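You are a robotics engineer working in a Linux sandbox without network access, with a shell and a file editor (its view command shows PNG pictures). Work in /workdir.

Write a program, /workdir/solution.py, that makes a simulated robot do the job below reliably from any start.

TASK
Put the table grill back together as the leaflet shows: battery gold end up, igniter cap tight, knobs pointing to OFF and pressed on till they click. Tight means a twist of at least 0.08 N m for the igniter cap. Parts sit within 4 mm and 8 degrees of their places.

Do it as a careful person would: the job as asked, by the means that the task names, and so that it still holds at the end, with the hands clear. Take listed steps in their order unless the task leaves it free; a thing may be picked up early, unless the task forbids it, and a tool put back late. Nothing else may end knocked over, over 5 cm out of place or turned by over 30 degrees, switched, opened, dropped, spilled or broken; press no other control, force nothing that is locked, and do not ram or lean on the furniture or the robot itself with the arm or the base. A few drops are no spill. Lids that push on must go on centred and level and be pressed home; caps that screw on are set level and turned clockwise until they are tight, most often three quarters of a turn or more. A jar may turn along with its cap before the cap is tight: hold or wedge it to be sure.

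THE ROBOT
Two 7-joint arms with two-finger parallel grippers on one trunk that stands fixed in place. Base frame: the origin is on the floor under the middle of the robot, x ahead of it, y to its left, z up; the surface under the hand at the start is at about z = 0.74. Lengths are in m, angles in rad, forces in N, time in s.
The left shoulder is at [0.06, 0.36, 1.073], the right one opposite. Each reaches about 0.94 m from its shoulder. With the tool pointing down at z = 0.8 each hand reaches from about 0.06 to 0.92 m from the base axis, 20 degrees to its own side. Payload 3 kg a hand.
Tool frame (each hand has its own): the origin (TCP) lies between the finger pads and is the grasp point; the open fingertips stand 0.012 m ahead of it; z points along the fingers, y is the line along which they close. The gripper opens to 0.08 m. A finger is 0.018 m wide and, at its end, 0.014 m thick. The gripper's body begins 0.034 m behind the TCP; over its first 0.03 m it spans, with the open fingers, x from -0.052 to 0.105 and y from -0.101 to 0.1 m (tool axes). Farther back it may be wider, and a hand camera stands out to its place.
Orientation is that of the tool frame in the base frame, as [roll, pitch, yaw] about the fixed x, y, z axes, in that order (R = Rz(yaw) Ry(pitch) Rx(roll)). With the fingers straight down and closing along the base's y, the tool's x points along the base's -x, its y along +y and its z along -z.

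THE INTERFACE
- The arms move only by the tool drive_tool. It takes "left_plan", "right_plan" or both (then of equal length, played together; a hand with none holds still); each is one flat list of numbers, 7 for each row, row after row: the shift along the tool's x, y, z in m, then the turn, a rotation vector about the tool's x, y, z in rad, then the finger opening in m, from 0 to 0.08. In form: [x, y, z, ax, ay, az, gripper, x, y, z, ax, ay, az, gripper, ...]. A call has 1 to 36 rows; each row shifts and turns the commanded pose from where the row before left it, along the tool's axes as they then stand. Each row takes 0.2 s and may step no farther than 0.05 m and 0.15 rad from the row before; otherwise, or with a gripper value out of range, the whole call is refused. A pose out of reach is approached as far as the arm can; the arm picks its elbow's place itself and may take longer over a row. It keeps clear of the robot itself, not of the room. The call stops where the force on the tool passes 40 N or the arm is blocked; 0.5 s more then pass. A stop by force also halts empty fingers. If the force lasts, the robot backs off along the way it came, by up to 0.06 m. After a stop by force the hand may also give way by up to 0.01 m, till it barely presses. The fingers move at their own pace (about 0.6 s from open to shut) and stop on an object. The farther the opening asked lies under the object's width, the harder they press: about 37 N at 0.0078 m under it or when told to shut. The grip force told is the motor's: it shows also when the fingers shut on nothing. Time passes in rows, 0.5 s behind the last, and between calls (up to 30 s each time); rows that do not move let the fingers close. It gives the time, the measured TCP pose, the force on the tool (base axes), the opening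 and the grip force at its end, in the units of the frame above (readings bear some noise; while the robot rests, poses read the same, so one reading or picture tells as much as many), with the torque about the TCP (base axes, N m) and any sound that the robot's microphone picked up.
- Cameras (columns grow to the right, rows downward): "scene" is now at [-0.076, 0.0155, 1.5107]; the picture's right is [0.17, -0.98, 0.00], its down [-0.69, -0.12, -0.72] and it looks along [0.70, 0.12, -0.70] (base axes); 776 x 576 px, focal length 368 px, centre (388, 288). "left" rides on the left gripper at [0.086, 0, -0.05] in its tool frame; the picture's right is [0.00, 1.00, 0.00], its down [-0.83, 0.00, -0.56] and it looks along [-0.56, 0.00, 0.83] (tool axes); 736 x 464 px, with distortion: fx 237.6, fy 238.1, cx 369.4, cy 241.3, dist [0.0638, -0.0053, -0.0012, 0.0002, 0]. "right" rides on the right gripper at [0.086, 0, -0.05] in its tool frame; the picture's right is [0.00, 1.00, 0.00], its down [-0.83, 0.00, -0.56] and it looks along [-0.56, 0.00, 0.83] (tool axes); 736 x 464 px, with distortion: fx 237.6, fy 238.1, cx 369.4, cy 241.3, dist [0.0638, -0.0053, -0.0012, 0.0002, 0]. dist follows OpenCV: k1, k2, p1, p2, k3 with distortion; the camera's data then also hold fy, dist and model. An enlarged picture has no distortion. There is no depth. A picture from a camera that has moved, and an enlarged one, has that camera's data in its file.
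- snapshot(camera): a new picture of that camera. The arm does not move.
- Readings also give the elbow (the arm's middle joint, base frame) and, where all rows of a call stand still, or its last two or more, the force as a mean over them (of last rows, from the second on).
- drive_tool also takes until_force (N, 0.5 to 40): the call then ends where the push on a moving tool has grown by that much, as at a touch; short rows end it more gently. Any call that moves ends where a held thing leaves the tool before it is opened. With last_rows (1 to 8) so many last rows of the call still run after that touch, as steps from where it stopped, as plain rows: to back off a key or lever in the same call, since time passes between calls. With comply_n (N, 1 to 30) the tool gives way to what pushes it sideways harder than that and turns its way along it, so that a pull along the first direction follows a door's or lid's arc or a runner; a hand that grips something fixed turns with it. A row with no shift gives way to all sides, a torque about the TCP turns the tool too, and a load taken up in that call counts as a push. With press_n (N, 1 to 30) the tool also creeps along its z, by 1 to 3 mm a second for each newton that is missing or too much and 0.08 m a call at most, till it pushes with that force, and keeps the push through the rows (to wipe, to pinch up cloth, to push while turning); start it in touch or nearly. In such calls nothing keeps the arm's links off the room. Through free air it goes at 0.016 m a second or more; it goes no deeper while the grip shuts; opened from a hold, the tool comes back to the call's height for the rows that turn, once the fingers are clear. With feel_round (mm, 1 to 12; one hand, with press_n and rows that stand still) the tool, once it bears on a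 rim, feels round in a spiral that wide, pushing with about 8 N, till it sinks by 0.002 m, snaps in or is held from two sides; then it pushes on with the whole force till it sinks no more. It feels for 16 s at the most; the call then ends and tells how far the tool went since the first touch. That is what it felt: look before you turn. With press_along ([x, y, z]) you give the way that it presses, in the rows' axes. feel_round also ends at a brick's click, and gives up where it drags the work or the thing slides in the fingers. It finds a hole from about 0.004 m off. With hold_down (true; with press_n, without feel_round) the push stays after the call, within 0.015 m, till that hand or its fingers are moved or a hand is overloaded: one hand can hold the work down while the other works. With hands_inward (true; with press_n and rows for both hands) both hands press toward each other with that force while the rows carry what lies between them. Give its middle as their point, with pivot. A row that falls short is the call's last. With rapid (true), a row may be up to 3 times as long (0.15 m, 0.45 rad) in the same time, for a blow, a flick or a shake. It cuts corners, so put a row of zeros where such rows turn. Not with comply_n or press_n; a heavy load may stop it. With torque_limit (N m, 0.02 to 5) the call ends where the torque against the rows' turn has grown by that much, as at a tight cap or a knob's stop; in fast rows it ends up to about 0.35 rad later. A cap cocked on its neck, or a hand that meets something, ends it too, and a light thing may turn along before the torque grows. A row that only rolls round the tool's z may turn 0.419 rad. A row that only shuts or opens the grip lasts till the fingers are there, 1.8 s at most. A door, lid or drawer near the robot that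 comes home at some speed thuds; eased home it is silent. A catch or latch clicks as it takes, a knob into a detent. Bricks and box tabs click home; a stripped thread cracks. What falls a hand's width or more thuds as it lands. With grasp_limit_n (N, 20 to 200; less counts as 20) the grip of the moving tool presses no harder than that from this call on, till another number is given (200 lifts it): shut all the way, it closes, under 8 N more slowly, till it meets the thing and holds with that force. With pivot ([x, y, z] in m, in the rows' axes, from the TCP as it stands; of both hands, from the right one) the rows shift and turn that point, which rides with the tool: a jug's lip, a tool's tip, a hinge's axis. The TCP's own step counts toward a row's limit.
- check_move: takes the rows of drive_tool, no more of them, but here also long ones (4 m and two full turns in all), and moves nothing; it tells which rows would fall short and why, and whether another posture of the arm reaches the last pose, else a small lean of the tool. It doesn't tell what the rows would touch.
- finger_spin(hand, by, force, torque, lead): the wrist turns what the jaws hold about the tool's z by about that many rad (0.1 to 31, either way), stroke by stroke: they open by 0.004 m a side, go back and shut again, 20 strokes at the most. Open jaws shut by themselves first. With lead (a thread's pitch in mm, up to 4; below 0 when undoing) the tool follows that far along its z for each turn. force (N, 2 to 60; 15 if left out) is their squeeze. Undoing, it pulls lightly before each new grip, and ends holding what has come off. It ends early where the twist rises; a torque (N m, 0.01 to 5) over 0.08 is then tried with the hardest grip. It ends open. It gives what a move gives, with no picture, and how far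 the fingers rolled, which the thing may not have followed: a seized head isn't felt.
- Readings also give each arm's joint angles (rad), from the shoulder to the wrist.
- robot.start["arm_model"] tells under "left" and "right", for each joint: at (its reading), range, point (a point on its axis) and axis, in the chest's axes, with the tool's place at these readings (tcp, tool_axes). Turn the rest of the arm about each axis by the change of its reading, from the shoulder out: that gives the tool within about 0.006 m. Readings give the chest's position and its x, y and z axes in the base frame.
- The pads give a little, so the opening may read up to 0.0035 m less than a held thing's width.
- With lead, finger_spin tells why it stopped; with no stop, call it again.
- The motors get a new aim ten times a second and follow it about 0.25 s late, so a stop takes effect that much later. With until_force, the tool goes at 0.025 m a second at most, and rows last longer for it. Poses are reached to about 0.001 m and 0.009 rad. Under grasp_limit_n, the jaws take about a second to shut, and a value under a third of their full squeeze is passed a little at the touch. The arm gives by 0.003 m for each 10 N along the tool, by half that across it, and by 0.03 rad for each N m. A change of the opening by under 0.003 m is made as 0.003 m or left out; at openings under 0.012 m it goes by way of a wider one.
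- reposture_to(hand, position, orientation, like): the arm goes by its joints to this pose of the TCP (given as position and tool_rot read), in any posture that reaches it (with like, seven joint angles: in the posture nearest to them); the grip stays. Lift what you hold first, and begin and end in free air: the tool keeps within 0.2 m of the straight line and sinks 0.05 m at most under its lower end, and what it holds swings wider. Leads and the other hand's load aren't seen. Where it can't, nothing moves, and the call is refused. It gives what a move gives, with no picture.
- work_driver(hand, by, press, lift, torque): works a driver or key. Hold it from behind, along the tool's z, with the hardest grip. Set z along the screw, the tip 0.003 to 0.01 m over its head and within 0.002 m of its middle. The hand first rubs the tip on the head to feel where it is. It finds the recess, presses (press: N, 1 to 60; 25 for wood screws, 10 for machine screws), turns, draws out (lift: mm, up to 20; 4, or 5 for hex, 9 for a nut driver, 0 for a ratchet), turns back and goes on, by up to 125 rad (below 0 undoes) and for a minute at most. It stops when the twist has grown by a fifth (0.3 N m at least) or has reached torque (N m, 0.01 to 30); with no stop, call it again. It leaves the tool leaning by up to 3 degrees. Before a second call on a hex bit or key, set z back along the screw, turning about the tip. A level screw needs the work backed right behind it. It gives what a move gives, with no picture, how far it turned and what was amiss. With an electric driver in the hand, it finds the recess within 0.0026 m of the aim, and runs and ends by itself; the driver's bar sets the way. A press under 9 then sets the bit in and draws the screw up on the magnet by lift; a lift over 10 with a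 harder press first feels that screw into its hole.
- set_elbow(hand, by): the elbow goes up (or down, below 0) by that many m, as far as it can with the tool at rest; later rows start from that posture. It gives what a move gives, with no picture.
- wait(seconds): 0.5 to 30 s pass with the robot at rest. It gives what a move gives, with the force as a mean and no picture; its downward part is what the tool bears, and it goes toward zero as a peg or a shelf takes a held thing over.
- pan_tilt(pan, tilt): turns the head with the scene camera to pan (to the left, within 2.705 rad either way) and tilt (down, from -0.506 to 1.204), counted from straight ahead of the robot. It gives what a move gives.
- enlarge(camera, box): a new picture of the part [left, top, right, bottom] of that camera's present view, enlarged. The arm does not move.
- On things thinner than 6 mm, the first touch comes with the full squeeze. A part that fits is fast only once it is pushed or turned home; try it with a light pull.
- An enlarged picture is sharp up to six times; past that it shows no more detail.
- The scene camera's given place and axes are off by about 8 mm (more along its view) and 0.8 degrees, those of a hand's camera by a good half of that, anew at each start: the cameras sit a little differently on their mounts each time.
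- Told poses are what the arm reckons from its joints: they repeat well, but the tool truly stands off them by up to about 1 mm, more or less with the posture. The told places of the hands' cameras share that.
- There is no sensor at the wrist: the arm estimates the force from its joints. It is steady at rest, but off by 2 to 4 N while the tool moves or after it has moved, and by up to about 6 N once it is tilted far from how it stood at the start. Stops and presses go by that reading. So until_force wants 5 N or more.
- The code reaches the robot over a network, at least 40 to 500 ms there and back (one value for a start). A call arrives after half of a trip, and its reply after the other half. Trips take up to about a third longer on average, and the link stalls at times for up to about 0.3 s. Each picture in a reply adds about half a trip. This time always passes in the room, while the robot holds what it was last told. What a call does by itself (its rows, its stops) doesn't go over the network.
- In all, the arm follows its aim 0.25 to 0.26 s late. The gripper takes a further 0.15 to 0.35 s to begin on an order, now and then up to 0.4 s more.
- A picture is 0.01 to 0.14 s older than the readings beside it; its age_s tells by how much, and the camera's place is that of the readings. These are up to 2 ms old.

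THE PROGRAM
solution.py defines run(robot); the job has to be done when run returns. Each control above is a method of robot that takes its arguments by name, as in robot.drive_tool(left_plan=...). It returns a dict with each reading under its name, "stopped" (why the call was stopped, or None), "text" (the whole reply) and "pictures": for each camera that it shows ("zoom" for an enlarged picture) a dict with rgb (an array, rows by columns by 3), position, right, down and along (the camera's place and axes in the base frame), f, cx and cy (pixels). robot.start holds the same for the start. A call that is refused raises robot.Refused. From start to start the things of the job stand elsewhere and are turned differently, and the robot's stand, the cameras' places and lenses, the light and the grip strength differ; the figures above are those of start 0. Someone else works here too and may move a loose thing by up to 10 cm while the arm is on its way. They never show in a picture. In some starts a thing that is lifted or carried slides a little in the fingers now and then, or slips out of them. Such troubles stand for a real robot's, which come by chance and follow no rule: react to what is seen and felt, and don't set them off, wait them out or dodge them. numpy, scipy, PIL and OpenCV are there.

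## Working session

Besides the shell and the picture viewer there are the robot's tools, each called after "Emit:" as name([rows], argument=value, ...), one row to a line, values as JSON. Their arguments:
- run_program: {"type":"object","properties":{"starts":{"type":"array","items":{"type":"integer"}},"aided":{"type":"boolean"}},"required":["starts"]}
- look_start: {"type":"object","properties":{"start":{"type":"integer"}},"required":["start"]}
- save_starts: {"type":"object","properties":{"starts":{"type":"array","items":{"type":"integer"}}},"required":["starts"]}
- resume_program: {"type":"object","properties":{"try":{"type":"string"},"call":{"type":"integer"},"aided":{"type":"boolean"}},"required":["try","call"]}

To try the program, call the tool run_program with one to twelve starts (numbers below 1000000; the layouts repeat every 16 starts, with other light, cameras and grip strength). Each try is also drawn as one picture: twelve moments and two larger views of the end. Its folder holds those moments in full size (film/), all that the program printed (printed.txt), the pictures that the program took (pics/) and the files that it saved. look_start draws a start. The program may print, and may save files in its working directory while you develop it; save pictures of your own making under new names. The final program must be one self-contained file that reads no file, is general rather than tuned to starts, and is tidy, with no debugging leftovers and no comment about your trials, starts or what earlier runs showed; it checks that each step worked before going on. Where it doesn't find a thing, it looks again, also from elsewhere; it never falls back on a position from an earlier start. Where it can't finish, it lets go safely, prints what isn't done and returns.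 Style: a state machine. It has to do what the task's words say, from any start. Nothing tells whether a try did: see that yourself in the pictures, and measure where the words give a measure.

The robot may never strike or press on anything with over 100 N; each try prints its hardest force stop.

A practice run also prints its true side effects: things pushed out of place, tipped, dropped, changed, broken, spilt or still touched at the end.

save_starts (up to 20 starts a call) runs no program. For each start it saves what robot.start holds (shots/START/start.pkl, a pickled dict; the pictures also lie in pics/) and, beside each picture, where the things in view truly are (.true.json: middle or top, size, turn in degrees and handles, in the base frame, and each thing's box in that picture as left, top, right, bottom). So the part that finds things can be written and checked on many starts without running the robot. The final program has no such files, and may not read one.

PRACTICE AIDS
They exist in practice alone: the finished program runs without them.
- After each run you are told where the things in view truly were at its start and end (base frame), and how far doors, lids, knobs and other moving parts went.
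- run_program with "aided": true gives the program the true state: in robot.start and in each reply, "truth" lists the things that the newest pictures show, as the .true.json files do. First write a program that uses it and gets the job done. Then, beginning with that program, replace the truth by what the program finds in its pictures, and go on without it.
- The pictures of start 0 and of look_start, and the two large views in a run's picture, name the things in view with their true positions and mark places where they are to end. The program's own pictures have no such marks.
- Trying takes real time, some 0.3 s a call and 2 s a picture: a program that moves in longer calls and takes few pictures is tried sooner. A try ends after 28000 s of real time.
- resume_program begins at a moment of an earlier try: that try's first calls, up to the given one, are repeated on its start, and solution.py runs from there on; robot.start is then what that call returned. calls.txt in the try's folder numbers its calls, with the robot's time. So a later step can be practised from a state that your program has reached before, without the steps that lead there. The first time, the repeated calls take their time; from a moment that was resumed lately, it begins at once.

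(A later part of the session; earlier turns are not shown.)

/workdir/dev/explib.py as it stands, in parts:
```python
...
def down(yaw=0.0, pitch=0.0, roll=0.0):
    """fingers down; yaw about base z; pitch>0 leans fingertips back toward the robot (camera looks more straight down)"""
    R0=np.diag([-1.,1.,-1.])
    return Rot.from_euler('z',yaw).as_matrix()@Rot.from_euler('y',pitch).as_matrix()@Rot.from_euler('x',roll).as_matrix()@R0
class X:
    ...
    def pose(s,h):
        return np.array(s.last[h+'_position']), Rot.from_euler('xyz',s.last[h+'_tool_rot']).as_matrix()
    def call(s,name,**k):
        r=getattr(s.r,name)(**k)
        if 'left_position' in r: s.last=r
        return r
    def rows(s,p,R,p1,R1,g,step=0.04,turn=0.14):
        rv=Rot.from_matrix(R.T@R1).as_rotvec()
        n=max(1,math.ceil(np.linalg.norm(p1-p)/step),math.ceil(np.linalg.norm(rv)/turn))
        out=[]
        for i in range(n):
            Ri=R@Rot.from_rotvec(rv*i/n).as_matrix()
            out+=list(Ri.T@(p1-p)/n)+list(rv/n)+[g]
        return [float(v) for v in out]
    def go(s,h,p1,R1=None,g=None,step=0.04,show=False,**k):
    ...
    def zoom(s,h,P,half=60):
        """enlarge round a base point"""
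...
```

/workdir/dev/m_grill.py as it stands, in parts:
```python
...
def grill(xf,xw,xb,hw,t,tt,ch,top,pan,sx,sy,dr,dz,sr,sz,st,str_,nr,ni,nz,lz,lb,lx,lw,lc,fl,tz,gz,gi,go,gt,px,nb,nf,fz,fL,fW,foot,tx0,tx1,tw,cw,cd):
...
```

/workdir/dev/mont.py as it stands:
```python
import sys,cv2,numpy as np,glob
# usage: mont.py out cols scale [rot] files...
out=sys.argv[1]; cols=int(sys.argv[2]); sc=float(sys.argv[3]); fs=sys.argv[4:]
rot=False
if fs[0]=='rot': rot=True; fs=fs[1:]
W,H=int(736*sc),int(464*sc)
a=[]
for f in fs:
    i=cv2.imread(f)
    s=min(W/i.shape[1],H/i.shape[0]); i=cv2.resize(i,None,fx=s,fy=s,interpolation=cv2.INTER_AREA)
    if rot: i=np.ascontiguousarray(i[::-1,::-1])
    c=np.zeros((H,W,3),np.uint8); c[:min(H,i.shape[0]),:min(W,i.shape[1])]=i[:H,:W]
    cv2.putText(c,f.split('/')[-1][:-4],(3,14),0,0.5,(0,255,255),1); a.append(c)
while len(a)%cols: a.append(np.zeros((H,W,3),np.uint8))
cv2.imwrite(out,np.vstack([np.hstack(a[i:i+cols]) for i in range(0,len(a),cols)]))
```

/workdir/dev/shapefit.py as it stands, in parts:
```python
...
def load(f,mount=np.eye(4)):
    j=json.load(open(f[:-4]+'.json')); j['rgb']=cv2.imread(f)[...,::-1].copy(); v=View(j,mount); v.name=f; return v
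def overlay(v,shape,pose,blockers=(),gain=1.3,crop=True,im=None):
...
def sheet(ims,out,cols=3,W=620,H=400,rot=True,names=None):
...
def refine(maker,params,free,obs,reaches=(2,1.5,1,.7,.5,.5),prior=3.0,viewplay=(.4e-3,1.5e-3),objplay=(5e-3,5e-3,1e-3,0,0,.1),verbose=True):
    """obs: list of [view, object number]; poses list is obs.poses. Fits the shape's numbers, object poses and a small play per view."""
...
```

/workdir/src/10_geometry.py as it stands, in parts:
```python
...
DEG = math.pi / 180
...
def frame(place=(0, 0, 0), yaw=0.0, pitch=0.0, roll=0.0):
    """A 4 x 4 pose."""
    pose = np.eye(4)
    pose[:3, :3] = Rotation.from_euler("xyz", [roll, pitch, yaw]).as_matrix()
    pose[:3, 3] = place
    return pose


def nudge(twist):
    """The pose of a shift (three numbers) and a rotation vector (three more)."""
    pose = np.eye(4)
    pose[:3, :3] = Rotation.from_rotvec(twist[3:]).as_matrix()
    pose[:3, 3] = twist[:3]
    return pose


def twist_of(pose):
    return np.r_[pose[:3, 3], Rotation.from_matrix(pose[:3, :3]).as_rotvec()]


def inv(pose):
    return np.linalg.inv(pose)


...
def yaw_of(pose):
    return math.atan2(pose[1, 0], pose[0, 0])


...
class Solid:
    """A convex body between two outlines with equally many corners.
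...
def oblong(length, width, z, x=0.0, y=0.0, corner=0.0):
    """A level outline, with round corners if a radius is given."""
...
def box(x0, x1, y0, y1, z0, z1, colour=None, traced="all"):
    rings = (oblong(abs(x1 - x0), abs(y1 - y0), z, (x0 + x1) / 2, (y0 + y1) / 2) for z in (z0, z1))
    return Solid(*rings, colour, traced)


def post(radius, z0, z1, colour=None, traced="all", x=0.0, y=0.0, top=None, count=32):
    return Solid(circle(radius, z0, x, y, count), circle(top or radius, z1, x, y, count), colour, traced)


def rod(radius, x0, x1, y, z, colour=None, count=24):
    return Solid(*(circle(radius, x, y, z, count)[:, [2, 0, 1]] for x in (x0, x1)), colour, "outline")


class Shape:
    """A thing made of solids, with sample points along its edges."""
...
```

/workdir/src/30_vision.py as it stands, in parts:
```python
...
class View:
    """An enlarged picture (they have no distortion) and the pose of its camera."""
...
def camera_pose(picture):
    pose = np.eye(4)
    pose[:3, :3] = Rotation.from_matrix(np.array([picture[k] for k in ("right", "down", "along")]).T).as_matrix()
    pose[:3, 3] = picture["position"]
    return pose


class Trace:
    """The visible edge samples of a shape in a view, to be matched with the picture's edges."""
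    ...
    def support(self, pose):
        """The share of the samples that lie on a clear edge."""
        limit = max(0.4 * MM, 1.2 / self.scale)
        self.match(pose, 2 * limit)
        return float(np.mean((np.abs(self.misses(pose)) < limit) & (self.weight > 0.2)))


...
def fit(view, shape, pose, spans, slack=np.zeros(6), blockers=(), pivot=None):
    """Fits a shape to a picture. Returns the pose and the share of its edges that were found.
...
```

View /workdir/pics/t.png

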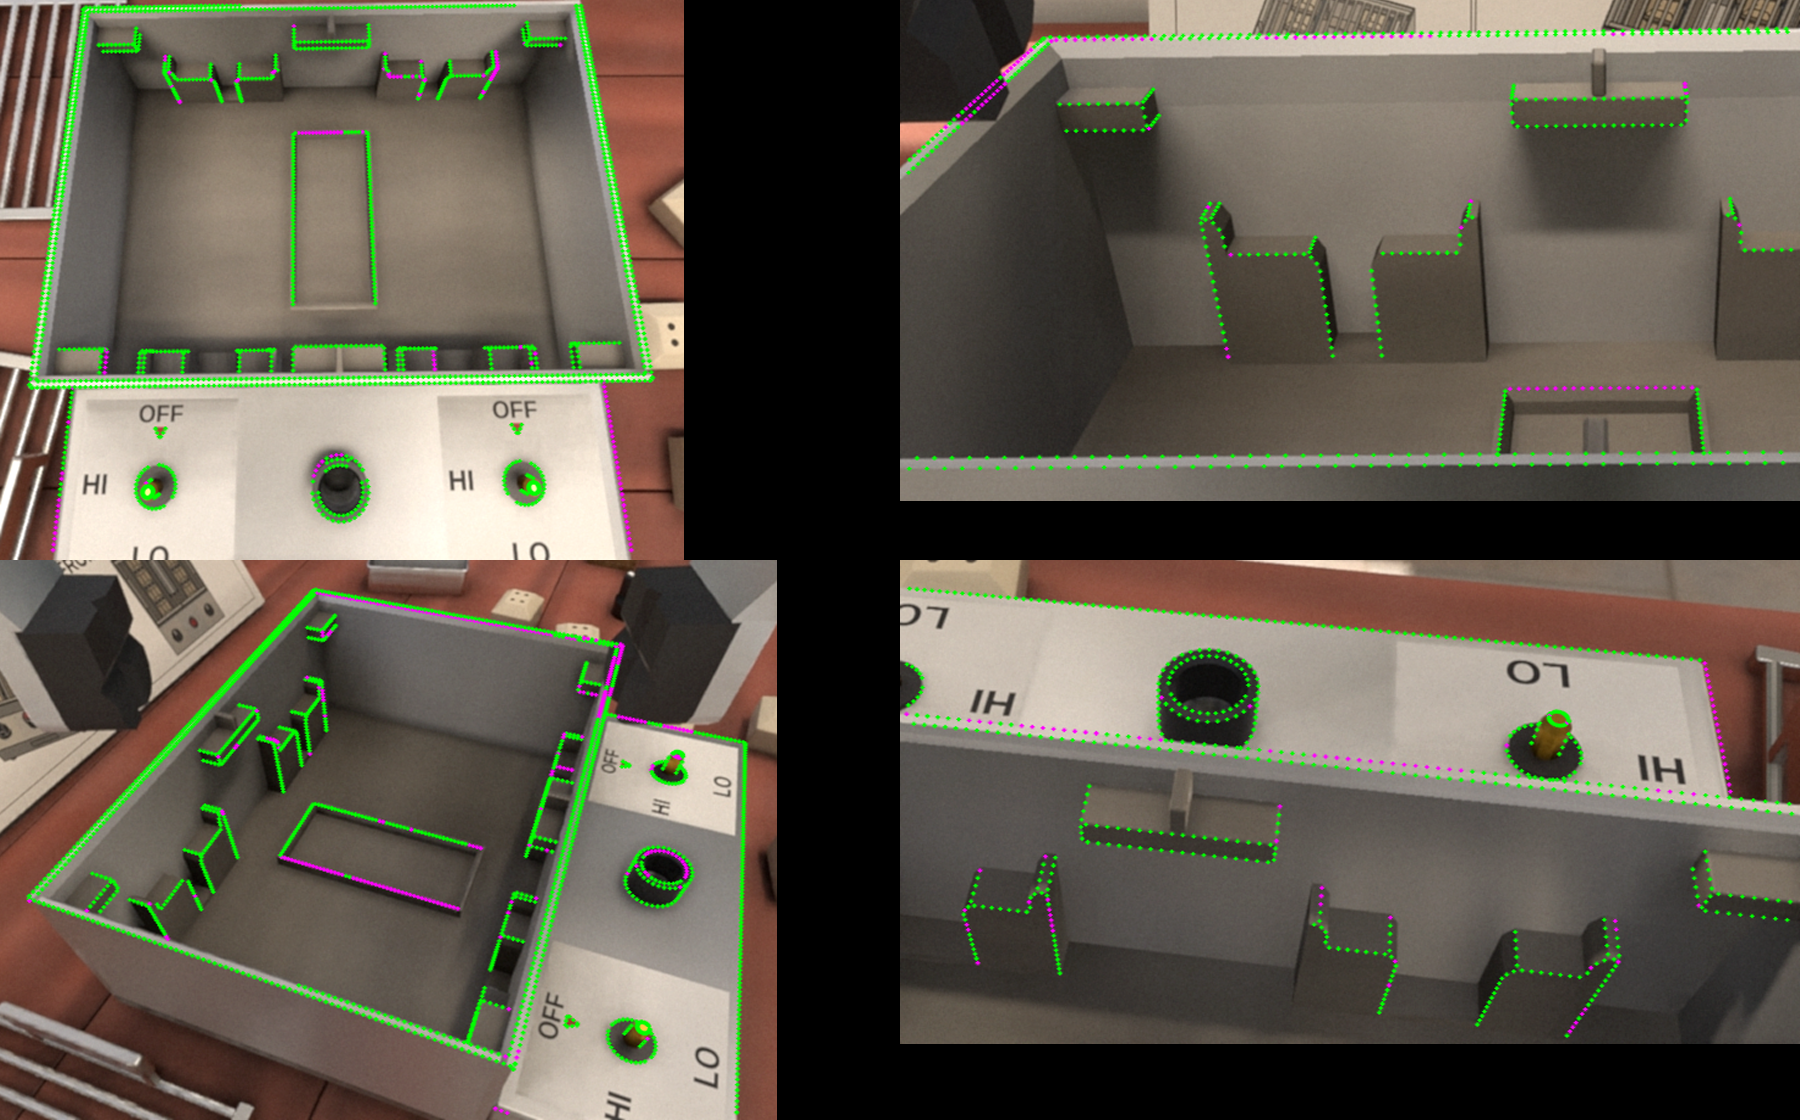

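```bash
cd /workdir; cat > dev/e5.py <<'EOF'
def run(robot):
    x=X(robot)
    G=np.array([0.749,0.182,0.74]); yaw=math.radians(5)
    Rg=Rot.from_euler('z',yaw).as_matrix()
    def g(a,b,c): return G+Rg@np.array([a,b,c])
    tags=[]
    def shot(tag,h,P,half):
        x.call('wait',seconds=0.5)
        r=x.zoom(h,P,half); p=r['pictures']['zoom']; p['tag']=tag; p['hand']=h; p['tool']=x.pose(h); p['w']=x.last[h+'_gripper_width']; tags.append(p)
    x.go('left',[0.5,0.55,1.0],down())
    h='right'
    for p,R in [(g(-0.1,-0.08,0.19),down(0.3)),(g(-0.08,-0.1,0.2),down(1.3)),(g(-0.1,-0.08,0.19),down(2.6)),(g(-0.1,-0.08,0.19),down(1.3,0,0.0)),(g(-0.12,-0.08,0.19),down(-0.6)),(g(-0.07,-0.08,0.18),down(0.3,-0.4))]:
        x.go(h,p,R); shot('grill',h,g(-0.02,-0.02,0.07),230)
    def views(tag,P,half,h0,yaws):
        P=np.array(P)
        for yaw,pitch in yaws:
            R=down(yaw,pitch)
            x.go(h,P+[0,0,h0],R)
            shot(tag,h,P,half)
    Y=[(0,0),(1.0,0),(2.2,0),(1.0,0.3),(-1.0,0)]
    views('briquette',[0.601,-0.051,0.752],75,0.085,Y)
    views('knob',[0.617,-0.172,0.755],62,0.065,Y)
    views('cap',[0.645,-0.268,0.755],62,0.075,Y)
    views('battery',[0.735,-0.29,0.77],85,0.075,Y)
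    x.go(h,[0.62,-0.2,0.9],down())
    for gg in (0.08,0.04,0.02):
        x.go(h,[0.62,-0.2,0.9],down(),g=gg); x.go(h,[0.62,-0.2,0.9],down(),g=gg); shot('fingers',h,[0.62,-0.2,0.9],170 if gg>0.05 else 110)
    x.go(h,[0.7,-0.2,0.95],down(0.9,-0.2),g=0.08); shot('leaflet',h,[1.0,0.12,0.82],220)
    x.go(h,[0.82,-0.15,0.95],down(1.4,-0.2)); shot('leaflet',h,[1.0,0.12,0.82],260)
    x.go(h,[0.5,-0.4,1.0],down())
    h='left'
    x.go(h,[0.75,0.36,0.95],down(-0.6,-0.2)); shot('leaflet',h,[1.0,0.12,0.82],260)
    for gg in (0.08,0.04,0.02):
        x.go(h,[0.62,0.45,0.9],down(),g=gg); x.go(h,[0.62,0.45,0.9],down(),g=gg); shot('fingers',h,[0.62,0.45,0.9],170 if gg>0.05 else 110)
    pickle.dump(tags,open('shots.pkl','wb'))
    # drag the far grate
    R=down(-1.57+0.087)
    x.go(h,[0.75,0.4,0.9],R,g=0.0)
    x.go(h,[0.80,0.40,0.9],R); x.go(h,[0.80,0.40,0.765],R)
    shot('drag',h,[0.8,0.4,0.745],150)
    r=x.go(h,[0.80,0.40,0.75],R,step=0.001,until_force=5)
    p,R=x.pose(h)
    r=x.call('drive_tool',left_plan=x.rows(p,R,p+[-0.02,0.0,0],R,0.0,step=0.003),press_n=8); print(r['text'])
    x.go(h,x.pose(h)[0]+[0,0,0.08],R)
EOF
cat dev/explib.py dev/e5.py > solution.py
```

```text
(no output)
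```

Emit:
run_program(starts=[0])

```text
start 0: the program ran to its end; ended at 144 s after 122 calls; force stops 0; side effects: none; picture: runs/007_start0/film.png
truly, at the start (base frame, m): table grill middle [0.749, 0.182, 0.788], turned -85.0 degrees; grease cup middle [0.914, -0.157, 0.751], turned -71.0 degrees; burner tube middle [0.612, 0.481, 0.75], turned -87.0 degrees; briquette tray middle [0.814, 0.496, 0.746], turned -74.0 degrees; cooking grate middle [0.627, 0.375, 0.757], turned -95.0 degrees; ceramic briquette middle [0.601, -0.051, 0.752], turned -91.0 degrees; ceramic briquette middle [0.576, 0.077, 0.752], turned -79.0 degrees; ceramic briquette middle [0.738, 0.001, 0.752], turned -84.0 degrees; ceramic briquette middle [0.812, -0.026, 0.752], turned -52.0 degrees; burner tube middle [0.627, 0.536, 0.75], turned -86.0 degrees; briquette tray middle [0.73, 0.621, 0.746], turned -64.0 degrees; cooking grate middle [0.857, 0.379, 0.757], turned -85.0 degrees; ceramic briquette middle [0.671, -0.016, 0.752], turned -91.0 degrees; ceramic briquette middle [0.682, -0.113, 0.752], turned -83.0 degrees; ceramic briquette middle [0.751, -0.09, 0.752], turned -76.0 degrees; ceramic briquette middle [0.809, -0.123, 0.752], turned -91.0 degrees
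truly, at the end (base frame, m): table grill middle [0.749, 0.182, 0.788], turned -85.0 degrees; grease cup middle [0.914, -0.157, 0.751], turned -71.0 degrees; burner tube middle [0.612, 0.481, 0.75], turned -87.0 degrees; briquette tray middle [0.814, 0.496, 0.746], turned -74.0 degrees; cooking grate middle [0.627, 0.375, 0.757], turned -95.0 degrees; ceramic briquette middle [0.601, -0.051, 0.752], turned -91.0 degrees; ceramic briquette middle [0.576, 0.077, 0.752], turned -79.0 degrees; ceramic briquette middle [0.738, 0.001, 0.752], turned -84.0 degrees; ceramic briquette middle [0.812, -0.026, 0.752], turned -52.0 degrees; burner tube middle [0.627, 0.536, 0.75], turned -86.0 degrees; briquette tray middle [0.73, 0.621, 0.746], turned -64.0 degrees; cooking grate middle [0.841, 0.382, 0.757], turned -83.0 degrees; ceramic briquette middle [0.671, -0.016, 0.752], turned -91.0 degrees; ceramic briquette middle [0.682, -0.113, 0.752], turned -83.0 degrees; ceramic briquette middle [0.751, -0.09, 0.752], turned -76.0 degrees; ceramic briquette middle [0.809, -0.123, 0.752], turned -91.0 degrees
8] w 0.0798 None []
go right [ 0.82 -0.15  0.95] err [-0.6  0.2 -0.5] [-1.058   5.739   7.6982] F [1.1, 1.4, 0.0] w 0.0798 None []
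go right [ 0.5 -0.4  1. ] err [-1.1  1.1  0. ] [ 3.5801 -7.0064 -3.5801] F [0.8, 1.2, 0.9] w 0.0798 None []
go left [0.75 0.36 0.95] err [-0.8  1.2  0.5] [-2.3465  2.8097  2.6954] F [1.4, 0.8, 0.2] w 0.08 None []
go left [0.62 0.45 0.9 ] err [ 1.7 -1.  -0.2] [ 0.4034 -5.0003 -1.5916] F [1.9, 0.7, 0.6] w 0.08 None []
go left [0.62 0.45 0.9 ] err [-1.2  0.4 -0.5] [-1.5911  2.0013 -1.5911] F [2.5, 0.0, -1.1] w 0.08 None []
go left [0.62 0.45 0.9 ] err [ 0.9 -0.2 -0.1] [-1.5911  2.0013 -1.5911] F [1.4, -0.3, -1.8] w 0.0401 None []
go left [0.62 0.45 0.9 ] err [-0.5  0.6  0.7] [-1.5911  2.0013 -1.5911] F [1.8, -0.4, -1.1] w 0.0401 None []
go left [0.62 0.45 0.9 ] err [-0.5 -0.3 -0.6] [-3.5958 -3.9971 -1.5998] F [2.0, 0.4, -0.8] w 0.0199 None []
go left [0.62 0.45 0.9 ] err [ 0.3 -0.2  0.2] [ 3.5947  6.9989 -0.6052] F [1.4, -1.4, -0.9] w 0.0199 None []
go left [0.75 0.4  0.9 ] err [0.  0.5 0.5] [ 2.1351 -1.4065  4.4058] F [0.7, -0.7, -0.8] w 0.0 None []
go left [0.8 0.4 0.9] err [ 0.1  0.  -0.3] [ 2.1301 -1.4139 -2.5942] F [0.1, -1.3, -0.2] w 0.0 None []
go left [0.8   0.4   0.765] err [ 0.4 -0.2  0.6] [-7.1978  1.9782 -2.6017] F [1.5, -0.8, 1.6] w 0.0 None []
go left [0.8  0.4  0.75] err [-0.2 -0.3  9. ] [ 0.0364 -0.4057  3.4073] F [2.2, -0.2, 0.8] w 0.0 stopped in row 10 (left hand): the force on the tool changed by as much as was asked; the commanded pose now lies on the row's line, as far along as the tool got []
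time: 142.6
left_position: [0.7836, 0.3998, 0.759]
left_tool_rot: [3.135, 0.002, 1.663]
left_force: [4.2, -1.2, 9.2]
left_torque: [0.19, 0.07, 0.01]
left_gripper_width: 0.0
left_gripper_force: 28.3
left_joint angles: [-0.122, 0.977, 0.086, 1.391, -0.098, 0.771, -1.484]
left_elbow: [0.3671, 0.3912, 1.181]
right_position: [0.4995, -0.3992, 0.9998]
right_tool_rot: [3.14, 0.004, 3.141]
right_force: [0.1, 0.1, 1.1]
right_torque: [0.09, -0.01, -0.06]
right_gripper_width: 0.0798
right_gripper_force: 0.0
right_joint angles: [-0.333, -0.23, 0.243, 2.519, 0.077, 0.845, -0.148]
right_elbow: [0.072, -0.343, 1.3991]
left joints allow a turn about the tool's z of: [2.443, -4.014]
chest position: [-0.0002, -0.0, 1.073]
chest axes: [[1.0, 0.0, 0.0002], [0.0, 1.0, 0.0001], [-0.0002, -0.0001, 1.0]]
head pan, tilt: [0.175, 0.773]
go left [0.7836 0.3998 0.839 ] err [-3.  -0.3 -6.8] [-2.3579  3.8     0.996 ] F [2.0, 0.1, -0.9] w 0.0 None []
```

```bash
cd /workdir; d=$(ls -d runs/* | tail -1); ls $d; python3 dev/mont.py pics/t.png 5 0.5 rot $(ls $d/pics/*zoom.png | tail -n +7)
```

```text
calls.txt
film
film.png
pics
printed.txt
shots.pkl
solution.py
```

View /workdir/pics/t.png

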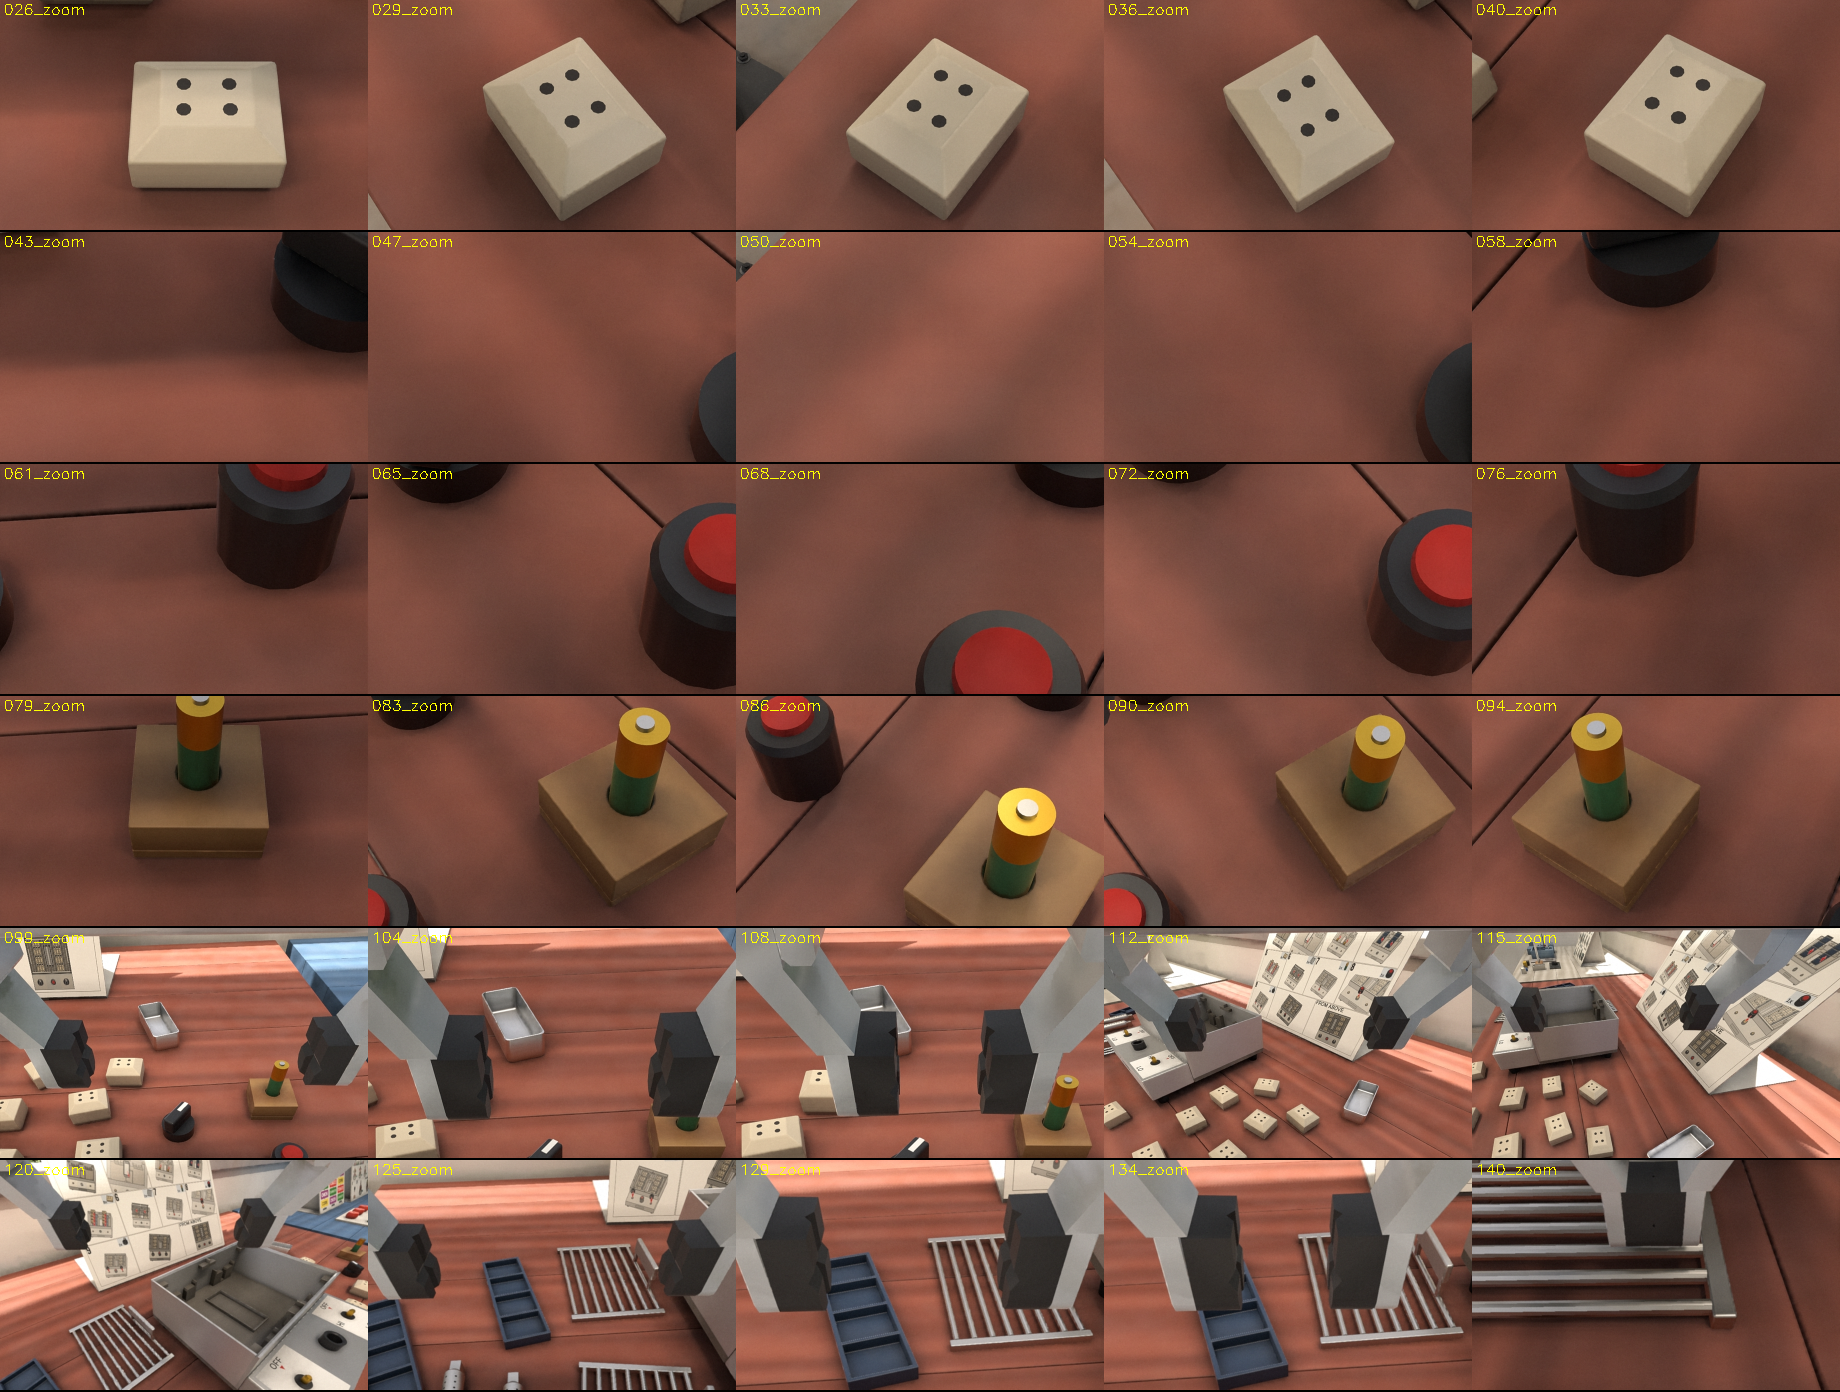

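```bash
cd /workdir; cat > dev/m_right.py <<'EOF'
exec(open('/workdir/dev/m_grill.py').read().split("if __name__")[0])
import pickle
P=json.load(open('dev/grill.json')); sh=grill(**P)
S=pickle.load(open('runs/007_start0/shots.pkl','rb'))
G=frame([.7487,.1815,.7405],4.69*DEG)
M=nudge(np.load('dev/he0.npy')[1]); views=[View(p,M) for p in S if p['tag']=='grill']; cg=[]
import time
for v in views:
    t=time.time(); p,q=fit(v,sh,G,[.01,.01,.008,0,0,.03],[0,0,0,.02,.02,0]); cg.append(inv(v.pose)@p); print(q,twist_of(inv(G)@p)*1000,time.time()-t)
def res(x): return np.concatenate([twist_of(inv(G@nudge(np.r_[x[6:9],0,0,x[9]])@frame([0.0,0,.07]))@v.told@nudge(x[:6])@c@frame([0.0,0,.07]))/([.5e-3]*3+[2e-3]*3) for v,c in zip(views,cg)])
r=least_squares(res,np.r_[twist_of(M),0,0,0,0],loss='soft_l1'); M=nudge(r.x[:6]); print(r.x*1000); print(np.round(r.fun.reshape(-1,6)*([.5]*3+[2]*3),1))
np.save('dev/hr.npy',M)
for p in S:
    if p['tag'] in('fingers','grill'):
        T=np.eye(4); T[:3,3]=p['tool'][0]; T[:3,:3]=p['tool'][1]; N=inv(T)@camera_pose(p); print(p['hand'],N[:3,3]*1000,Rotation.from_matrix(N[:3,:3]).as_euler('xyz',degrees=True))
for s in range(4):
    d=pickle.load(open(f'shots/{s}/start.pkl','rb'))
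    for h in('left','right'):
        T=frame(d[h+'_position'],*d[h+'_tool_rot'][::-1]); N=inv(T)@camera_pose(d['pictures'][h]); print(s,h,N[:3,3]*1000,Rotation.from_matrix(N[:3,:3]).as_euler('xyz',degrees=True))
EOF
python3 dev/m_right.py
cat > dev/m_parts.py <<'EOF'
exec(open('/workdir/dev/shapefit.py').read())
import pickle
HL,HR=np.load('dev/hl.npy'),np.load('dev/hr.npy')
S=pickle.load(open('runs/007_start0/shots.pkl','rb'))
def R5(*n): return [load(f'runs/005_start0/pics/{k:03d}_zoom.png',HL if k<48 else HR) for k in n]
def R7(tag): return [View(p,HL if p['hand']=='left' else HR) for p in S if p['tag']==tag]
def briquette(L,W,h,H,l,w,dx,dy,dr,b):
    return Shape([Solid(oblong(L,W,b,corner=1),oblong(L,W,h,corner=1),traced='outline'),Solid(oblong(L,W,h,corner=1),oblong(l,w,H,corner=1),traced='outline')]+[post(dr,H,H+.1,traced='top',x=a*dx,y=c*dy,count=12) for a in(-1,1) for c in(-1,1)],1.0)
def tray(L,W,H,e,s,d,fl):
    p=(L-2*e+d)/4
    return Shape([box(-L/2,L/2,-W/2,W/2,0,fl,traced='outline')]+[box(-L/2,L/2,k*(W/2-s),k*W/2,fl,H) for k in(-1,1)]+[box(k*(L/2-e),k*L/2,-W/2+s,W/2-s,fl,H) for k in(-1,1)]+[box(k*p-d/2,k*p+d/2,-W/2+s,W/2-s,fl,H) for k in(-1,0,1)])
def burner(L,bl,bw,bh,r,z,tl,tw,th,t0):
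    return Shape([box(-L/2,-L/2+bl,-bw/2,bw/2,0,bh),rod(r,-L/2+bl,L/2-tl,0,z),box(L/2-tl,L/2,-tw/2,tw/2,t0,th)])
def grate(L,W,e,H,r,z,p,hl,ht,h0,h1,hy):
    return Shape([box(k*(L/2-e),k*L/2,-W/2,W/2,0,H) for k in(-1,1)]+[rod(r,-L/2+e,L/2-e,k*p,z,count=12) for k in range(-3,4)]+[box(-hl,hl,-hy-ht/2,-hy+ht/2,h0,h1)])
def cup(L,W,H,c,t,dl):
    return Shape([Solid(oblong(L-dl,W-dl,0,corner=c),oblong(L,W,H,corner=c),traced='top')])
def knob(r,h,fl,fw,H,s0,s1,sw,c):
    return Shape([post(r,0,h),Solid(oblong(fl,fw,h,corner=c),oblong(fl,fw,H,corner=c)),box(s0,s1,-sw/2,sw/2,H,H+.2,traced='top')],1.0)
def cap(r,h,r2,H,br,bh):
    return Shape([post(r,0,h),post(r,h,H,top=r2),post(br,H,bh)],1.0)
def battery(r,z0,z1,H,pr,ph,hw,hh,hr):
    return Shape([post(r,hh+.3,z1,traced='outline'),post(r+.01,z1+.3,H),post(pr,H,ph,count=16),box(-hw,hw,-hw,hw,0,hh)],1.0)
Z=.7404
J={'briquette':(briquette,dict(L=33,W=41,h=14,H=24,l=17,w=22,dx=4,dy=5.5,dr=1.8,b=0.3),R7('briquette')+R5(50,53,55),(.601,-.051,-1)),
'tray':(tray,dict(L=157,W=50,H=12,e=3,s=3,d=3,fl=3),R5(42,44,47),(.73,.621,26)),
'burner':(burner,dict(L=157,bl=22,bw=20,bh=21,r=9,z=11,tl=12,tw=10,th=16,t0=0),R5(27,30,35,37,40),(.612,.481,3)),
'grate':(grate,dict(L=157,W=108,e=8,H=6,r=2.2,z=3.5,p=16,hl=30,ht=5,h0=20,h1=34,hy=48),R5(27,30,32,35,40),(.627,.375,-5)),
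'cup':(cup,dict(L=90,W=36,H=22,c=5,t=1,dl=0),R5(73,75,77),(.914,-.157,19)),
'knob':(knob,dict(r=14,h=9,fl=28,fw=10,H=25,s0=2,s1=13,sw=4,c=1.5),R5(58,60,63,65,67),(.643,-.19,40)),
'cap':(cap,dict(r=14.5,h=26,r2=12.5,H=28,br=8.5,bh=31),R5(58,65,67,70)+R7('cap'),(.665,-.284,0)),
'battery':(battery,dict(r=7,z0=3,z1=35,H=53,pr=2.7,ph=54.5,hw=24,hh=20,hr=8),R5(65,67,70)+R7('battery'),(.745,-.293,3))}
if __name__=='__main__':
  ims=[]
  for k in sys.argv[1:]:
    mk,P,views,(x,y,a)=J[k]; T=frame([x,y,Z],a*DEG); sh=mk(**P)
    sp=[.02,.02,0,0,0,.4 if k in('knob','battery') else 0] if k in('knob','cap','battery') else [.003,.003,0,0,0,.03]
    r=[fit(v,sh,T,sp) for v in views]; print(k,[(np.round(p[:2,3]*1000,1).tolist(),round(yaw_of(p)/DEG,1),round(q,2)) for p,q in r])
    T=max(r,key=lambda a:a[1])[0] if k in('knob','cap','battery') else T
    obs=dict(views=views,nums=[0]*len(views),poses=[T])
    P,sh,ps=refine(mk,P,[n for n in P if n not in('b','t0','dl','t','z0','hr')],obs,reaches=(2.5,2,1.5,1,.7,.5,.4,.4),viewplay=(.4e-3,1.5e-3),objplay=(5e-3,5e-3,.3e-3,0,0,.1))
    print('   pose',obs['poses'][0][:3,3]*1000,yaw_of(obs['poses'][0])/DEG,[round(Trace(v,sh,p).support(p),2) for v,p in zip(views,ps) if len(Trace(v,sh,p).index)>5])
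    ims+=[overlay(views[i],sh,ps[i]) for i in ((1,2,-1) if k!='battery' else (1,4,6))]
  sheet(ims,'pics/t.png',3,600,380)
EOF
python3 dev/m_parts.py briquette tray burner grate
```

```text
0.81 [ 1.137 -0.414  1.978 -5.248 -4.594 -0.608] 0.2082536220550537
0.6855555555555556 [ 0.258  0.065  2.937  0.308 -3.439 -0.191] 0.14759469032287598
0.8666666666666667 [-0.247  0.377  2.98   3.474 -3.982  0.46 ] 0.1869661808013916
0.6377777777777778 [ 0.486  0.415  2.637  0.847 -5.007 -0.43 ] 0.14146733283996582
0.7977777777777778 [ 0.557 -0.92   1.174 -4.117  0.422 -0.449] 0.15010786056518555
0.8466666666666667 [ 0.322 -0.579  1.952 -3.753 -4.395 -2.777] 0.1588268280029297
[ 5.507  2.234 -1.682  4.736  5.424 10.553  0.138 -0.434  0.234 -1.635]
[[ 0.2  0.  -0.1 -1.1 -1.6 -0.3]
 [-0.2 -0.3  0.4 -0.   1.7  0.2]
 [ 0.   0.1  0.3 -1.6 -2.9  0.8]
 [-0.   0.  -0.   0.5  0.1 -0.1]
 [-0.  -0.  -0.4  0.9 -0.9 -0.1]
 [ 0.   0.1 -0.1  0.5 -1.3 -0.5]]
right [ 85.424  -0.672 -51.069] [-34.246  -0.014  89.991]
right [ 85.491  -0.68  -51.072] [-34.196  -0.03   90.01 ]
right [ 85.423  -0.741 -50.903] [-34.198  -0.009  90.076]
right [ 85.396  -0.858 -50.841] [-34.248   0.017  90.06 ]
right [ 85.603  -1.074 -50.927] [-34.256   0.079  90.001]
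right [ 85.281  -0.829 -50.827] [-34.267  -0.035  90.031]
right [ 85.102  -0.711 -50.773] [-34.234  -0.021  90.023]
right [ 85.102  -0.762 -50.772] [-34.226   0.058  90.045]
right [ 84.951  -0.626 -50.553] [-34.229  -0.063  90.033]
left [ 84.105   0.984 -51.734] [-34.211   0.06   90.04 ]
left [ 84.397   1.038 -51.564] [-34.259   0.031  90.104]
left [ 84.462   0.935 -51.407] [-34.271   0.044  90.024]
0 left [ 84.1     0.955 -51.7  ] [-34.262   0.003  90.065]
0 right [ 85.3   -0.57 -50.8 ] [-34.229   0.057  90.074]
1 left [ 84.6     0.671 -51.7  ] [-34.208  -0.065  90.063]
1 right [ 85.2    -0.914 -50.7  ] [-34.226  -0.054  89.98 ]
2 left [ 84.502   1.047 -51.298] [-34.183   0.041  89.95 ]
2 right [ 85.299  -0.517 -50.999] [-34.179   0.099  90.053]
3 left [ 84.402   1.045 -51.5  ] [-34.208   0.004  90.019]
3 right [ 85.146  -0.806 -50.698] [-34.141  -0.027  90.001]
briquette [([601.5, -51.7], -1.0, 0.92), ([601.7, -50.0], -0.9, 0.83), ([600.4, -49.7], -1.1, 0.85), ([601.5, -50.5], -0.8, 0.85), ([601.5, -53.5], -1.1, 0.81), ([601.8, -51.5], -1.0, 0.93), ([601.5, -49.9], -0.9, 0.88), ([601.3, -53.3], -1.1, 0.85)]
L=33.36(±0.06), W=40.73(±0.08), h=13.99(±0.13), H=24.00(±3.00), l=17.00(±3.00), w=22.00(±3.00), dx=4.00(±3.00), dy=5.50(±3.00), dr=1.80(±3.00)
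   pose [601.247 -51.391 741.917] -0.9664823457478616 [0.92, 1.0, 1.0, 1.0, 1.0, 0.93, 1.0, 1.0]
tray [([730.3, 621.4], 25.4, 0.7), ([729.9, 620.9], 25.5, 0.74), ([730.1, 621.2], 25.5, 0.8)]
L=156.82(±0.28), W=49.70(±0.10), H=11.24(±0.12), e=2.88(±0.06), s=3.35(±0.03), d=3.10(±0.05), fl=3.00(±3.00)
   pose [730.382 621.183 740.483] 25.529531261359434 [0.86, 0.95, 0.97]
burner [([611.9, 481.6], 2.7, 0.76), ([612.1, 481.9], 2.7, 0.71), ([611.8, 481.6], 2.8, 0.7), ([612.6, 481.6], 2.6, 0.7), ([612.8, 481.4], 2.8, 0.54)]
L=156.33(±0.25), bl=21.84(±0.11), bw=18.85(±0.10), bh=19.93(±0.17), r=8.94(±0.02), z=11.04(±0.15), tl=13.81(±0.20), tw=9.92(±0.16), th=14.26(±0.22)
   pose [611.99  481.444 740.399] 2.7252475366071383 [0.9, 0.9, 0.8, 0.89, 0.76]
grate [([627.5, 374.8], -4.7, 0.5), ([627.6, 375.0], -4.7, 0.41), ([627.6, 375.5], -4.9, 0.44), ([627.0, 375.7], -4.8, 0.39), ([627.5, 375.9], -4.7, 0.35)]
L=156.17(±0.21), W=107.41(±0.20), e=6.88(±0.04), H=5.84(±0.16), r=2.12(±0.01), z=4.06(±0.17), p=16.16(±0.02), hl=29.98(±0.25), ht=5.52(±0.08), h0=19.24(±0.24), h1=33.32(±0.20), hy=48.28(±0.08)
   pose [627.032 375.19  740.479] -4.67474659038856 [0.55, 0.46, 0.5, 0.45, 0.45]
```

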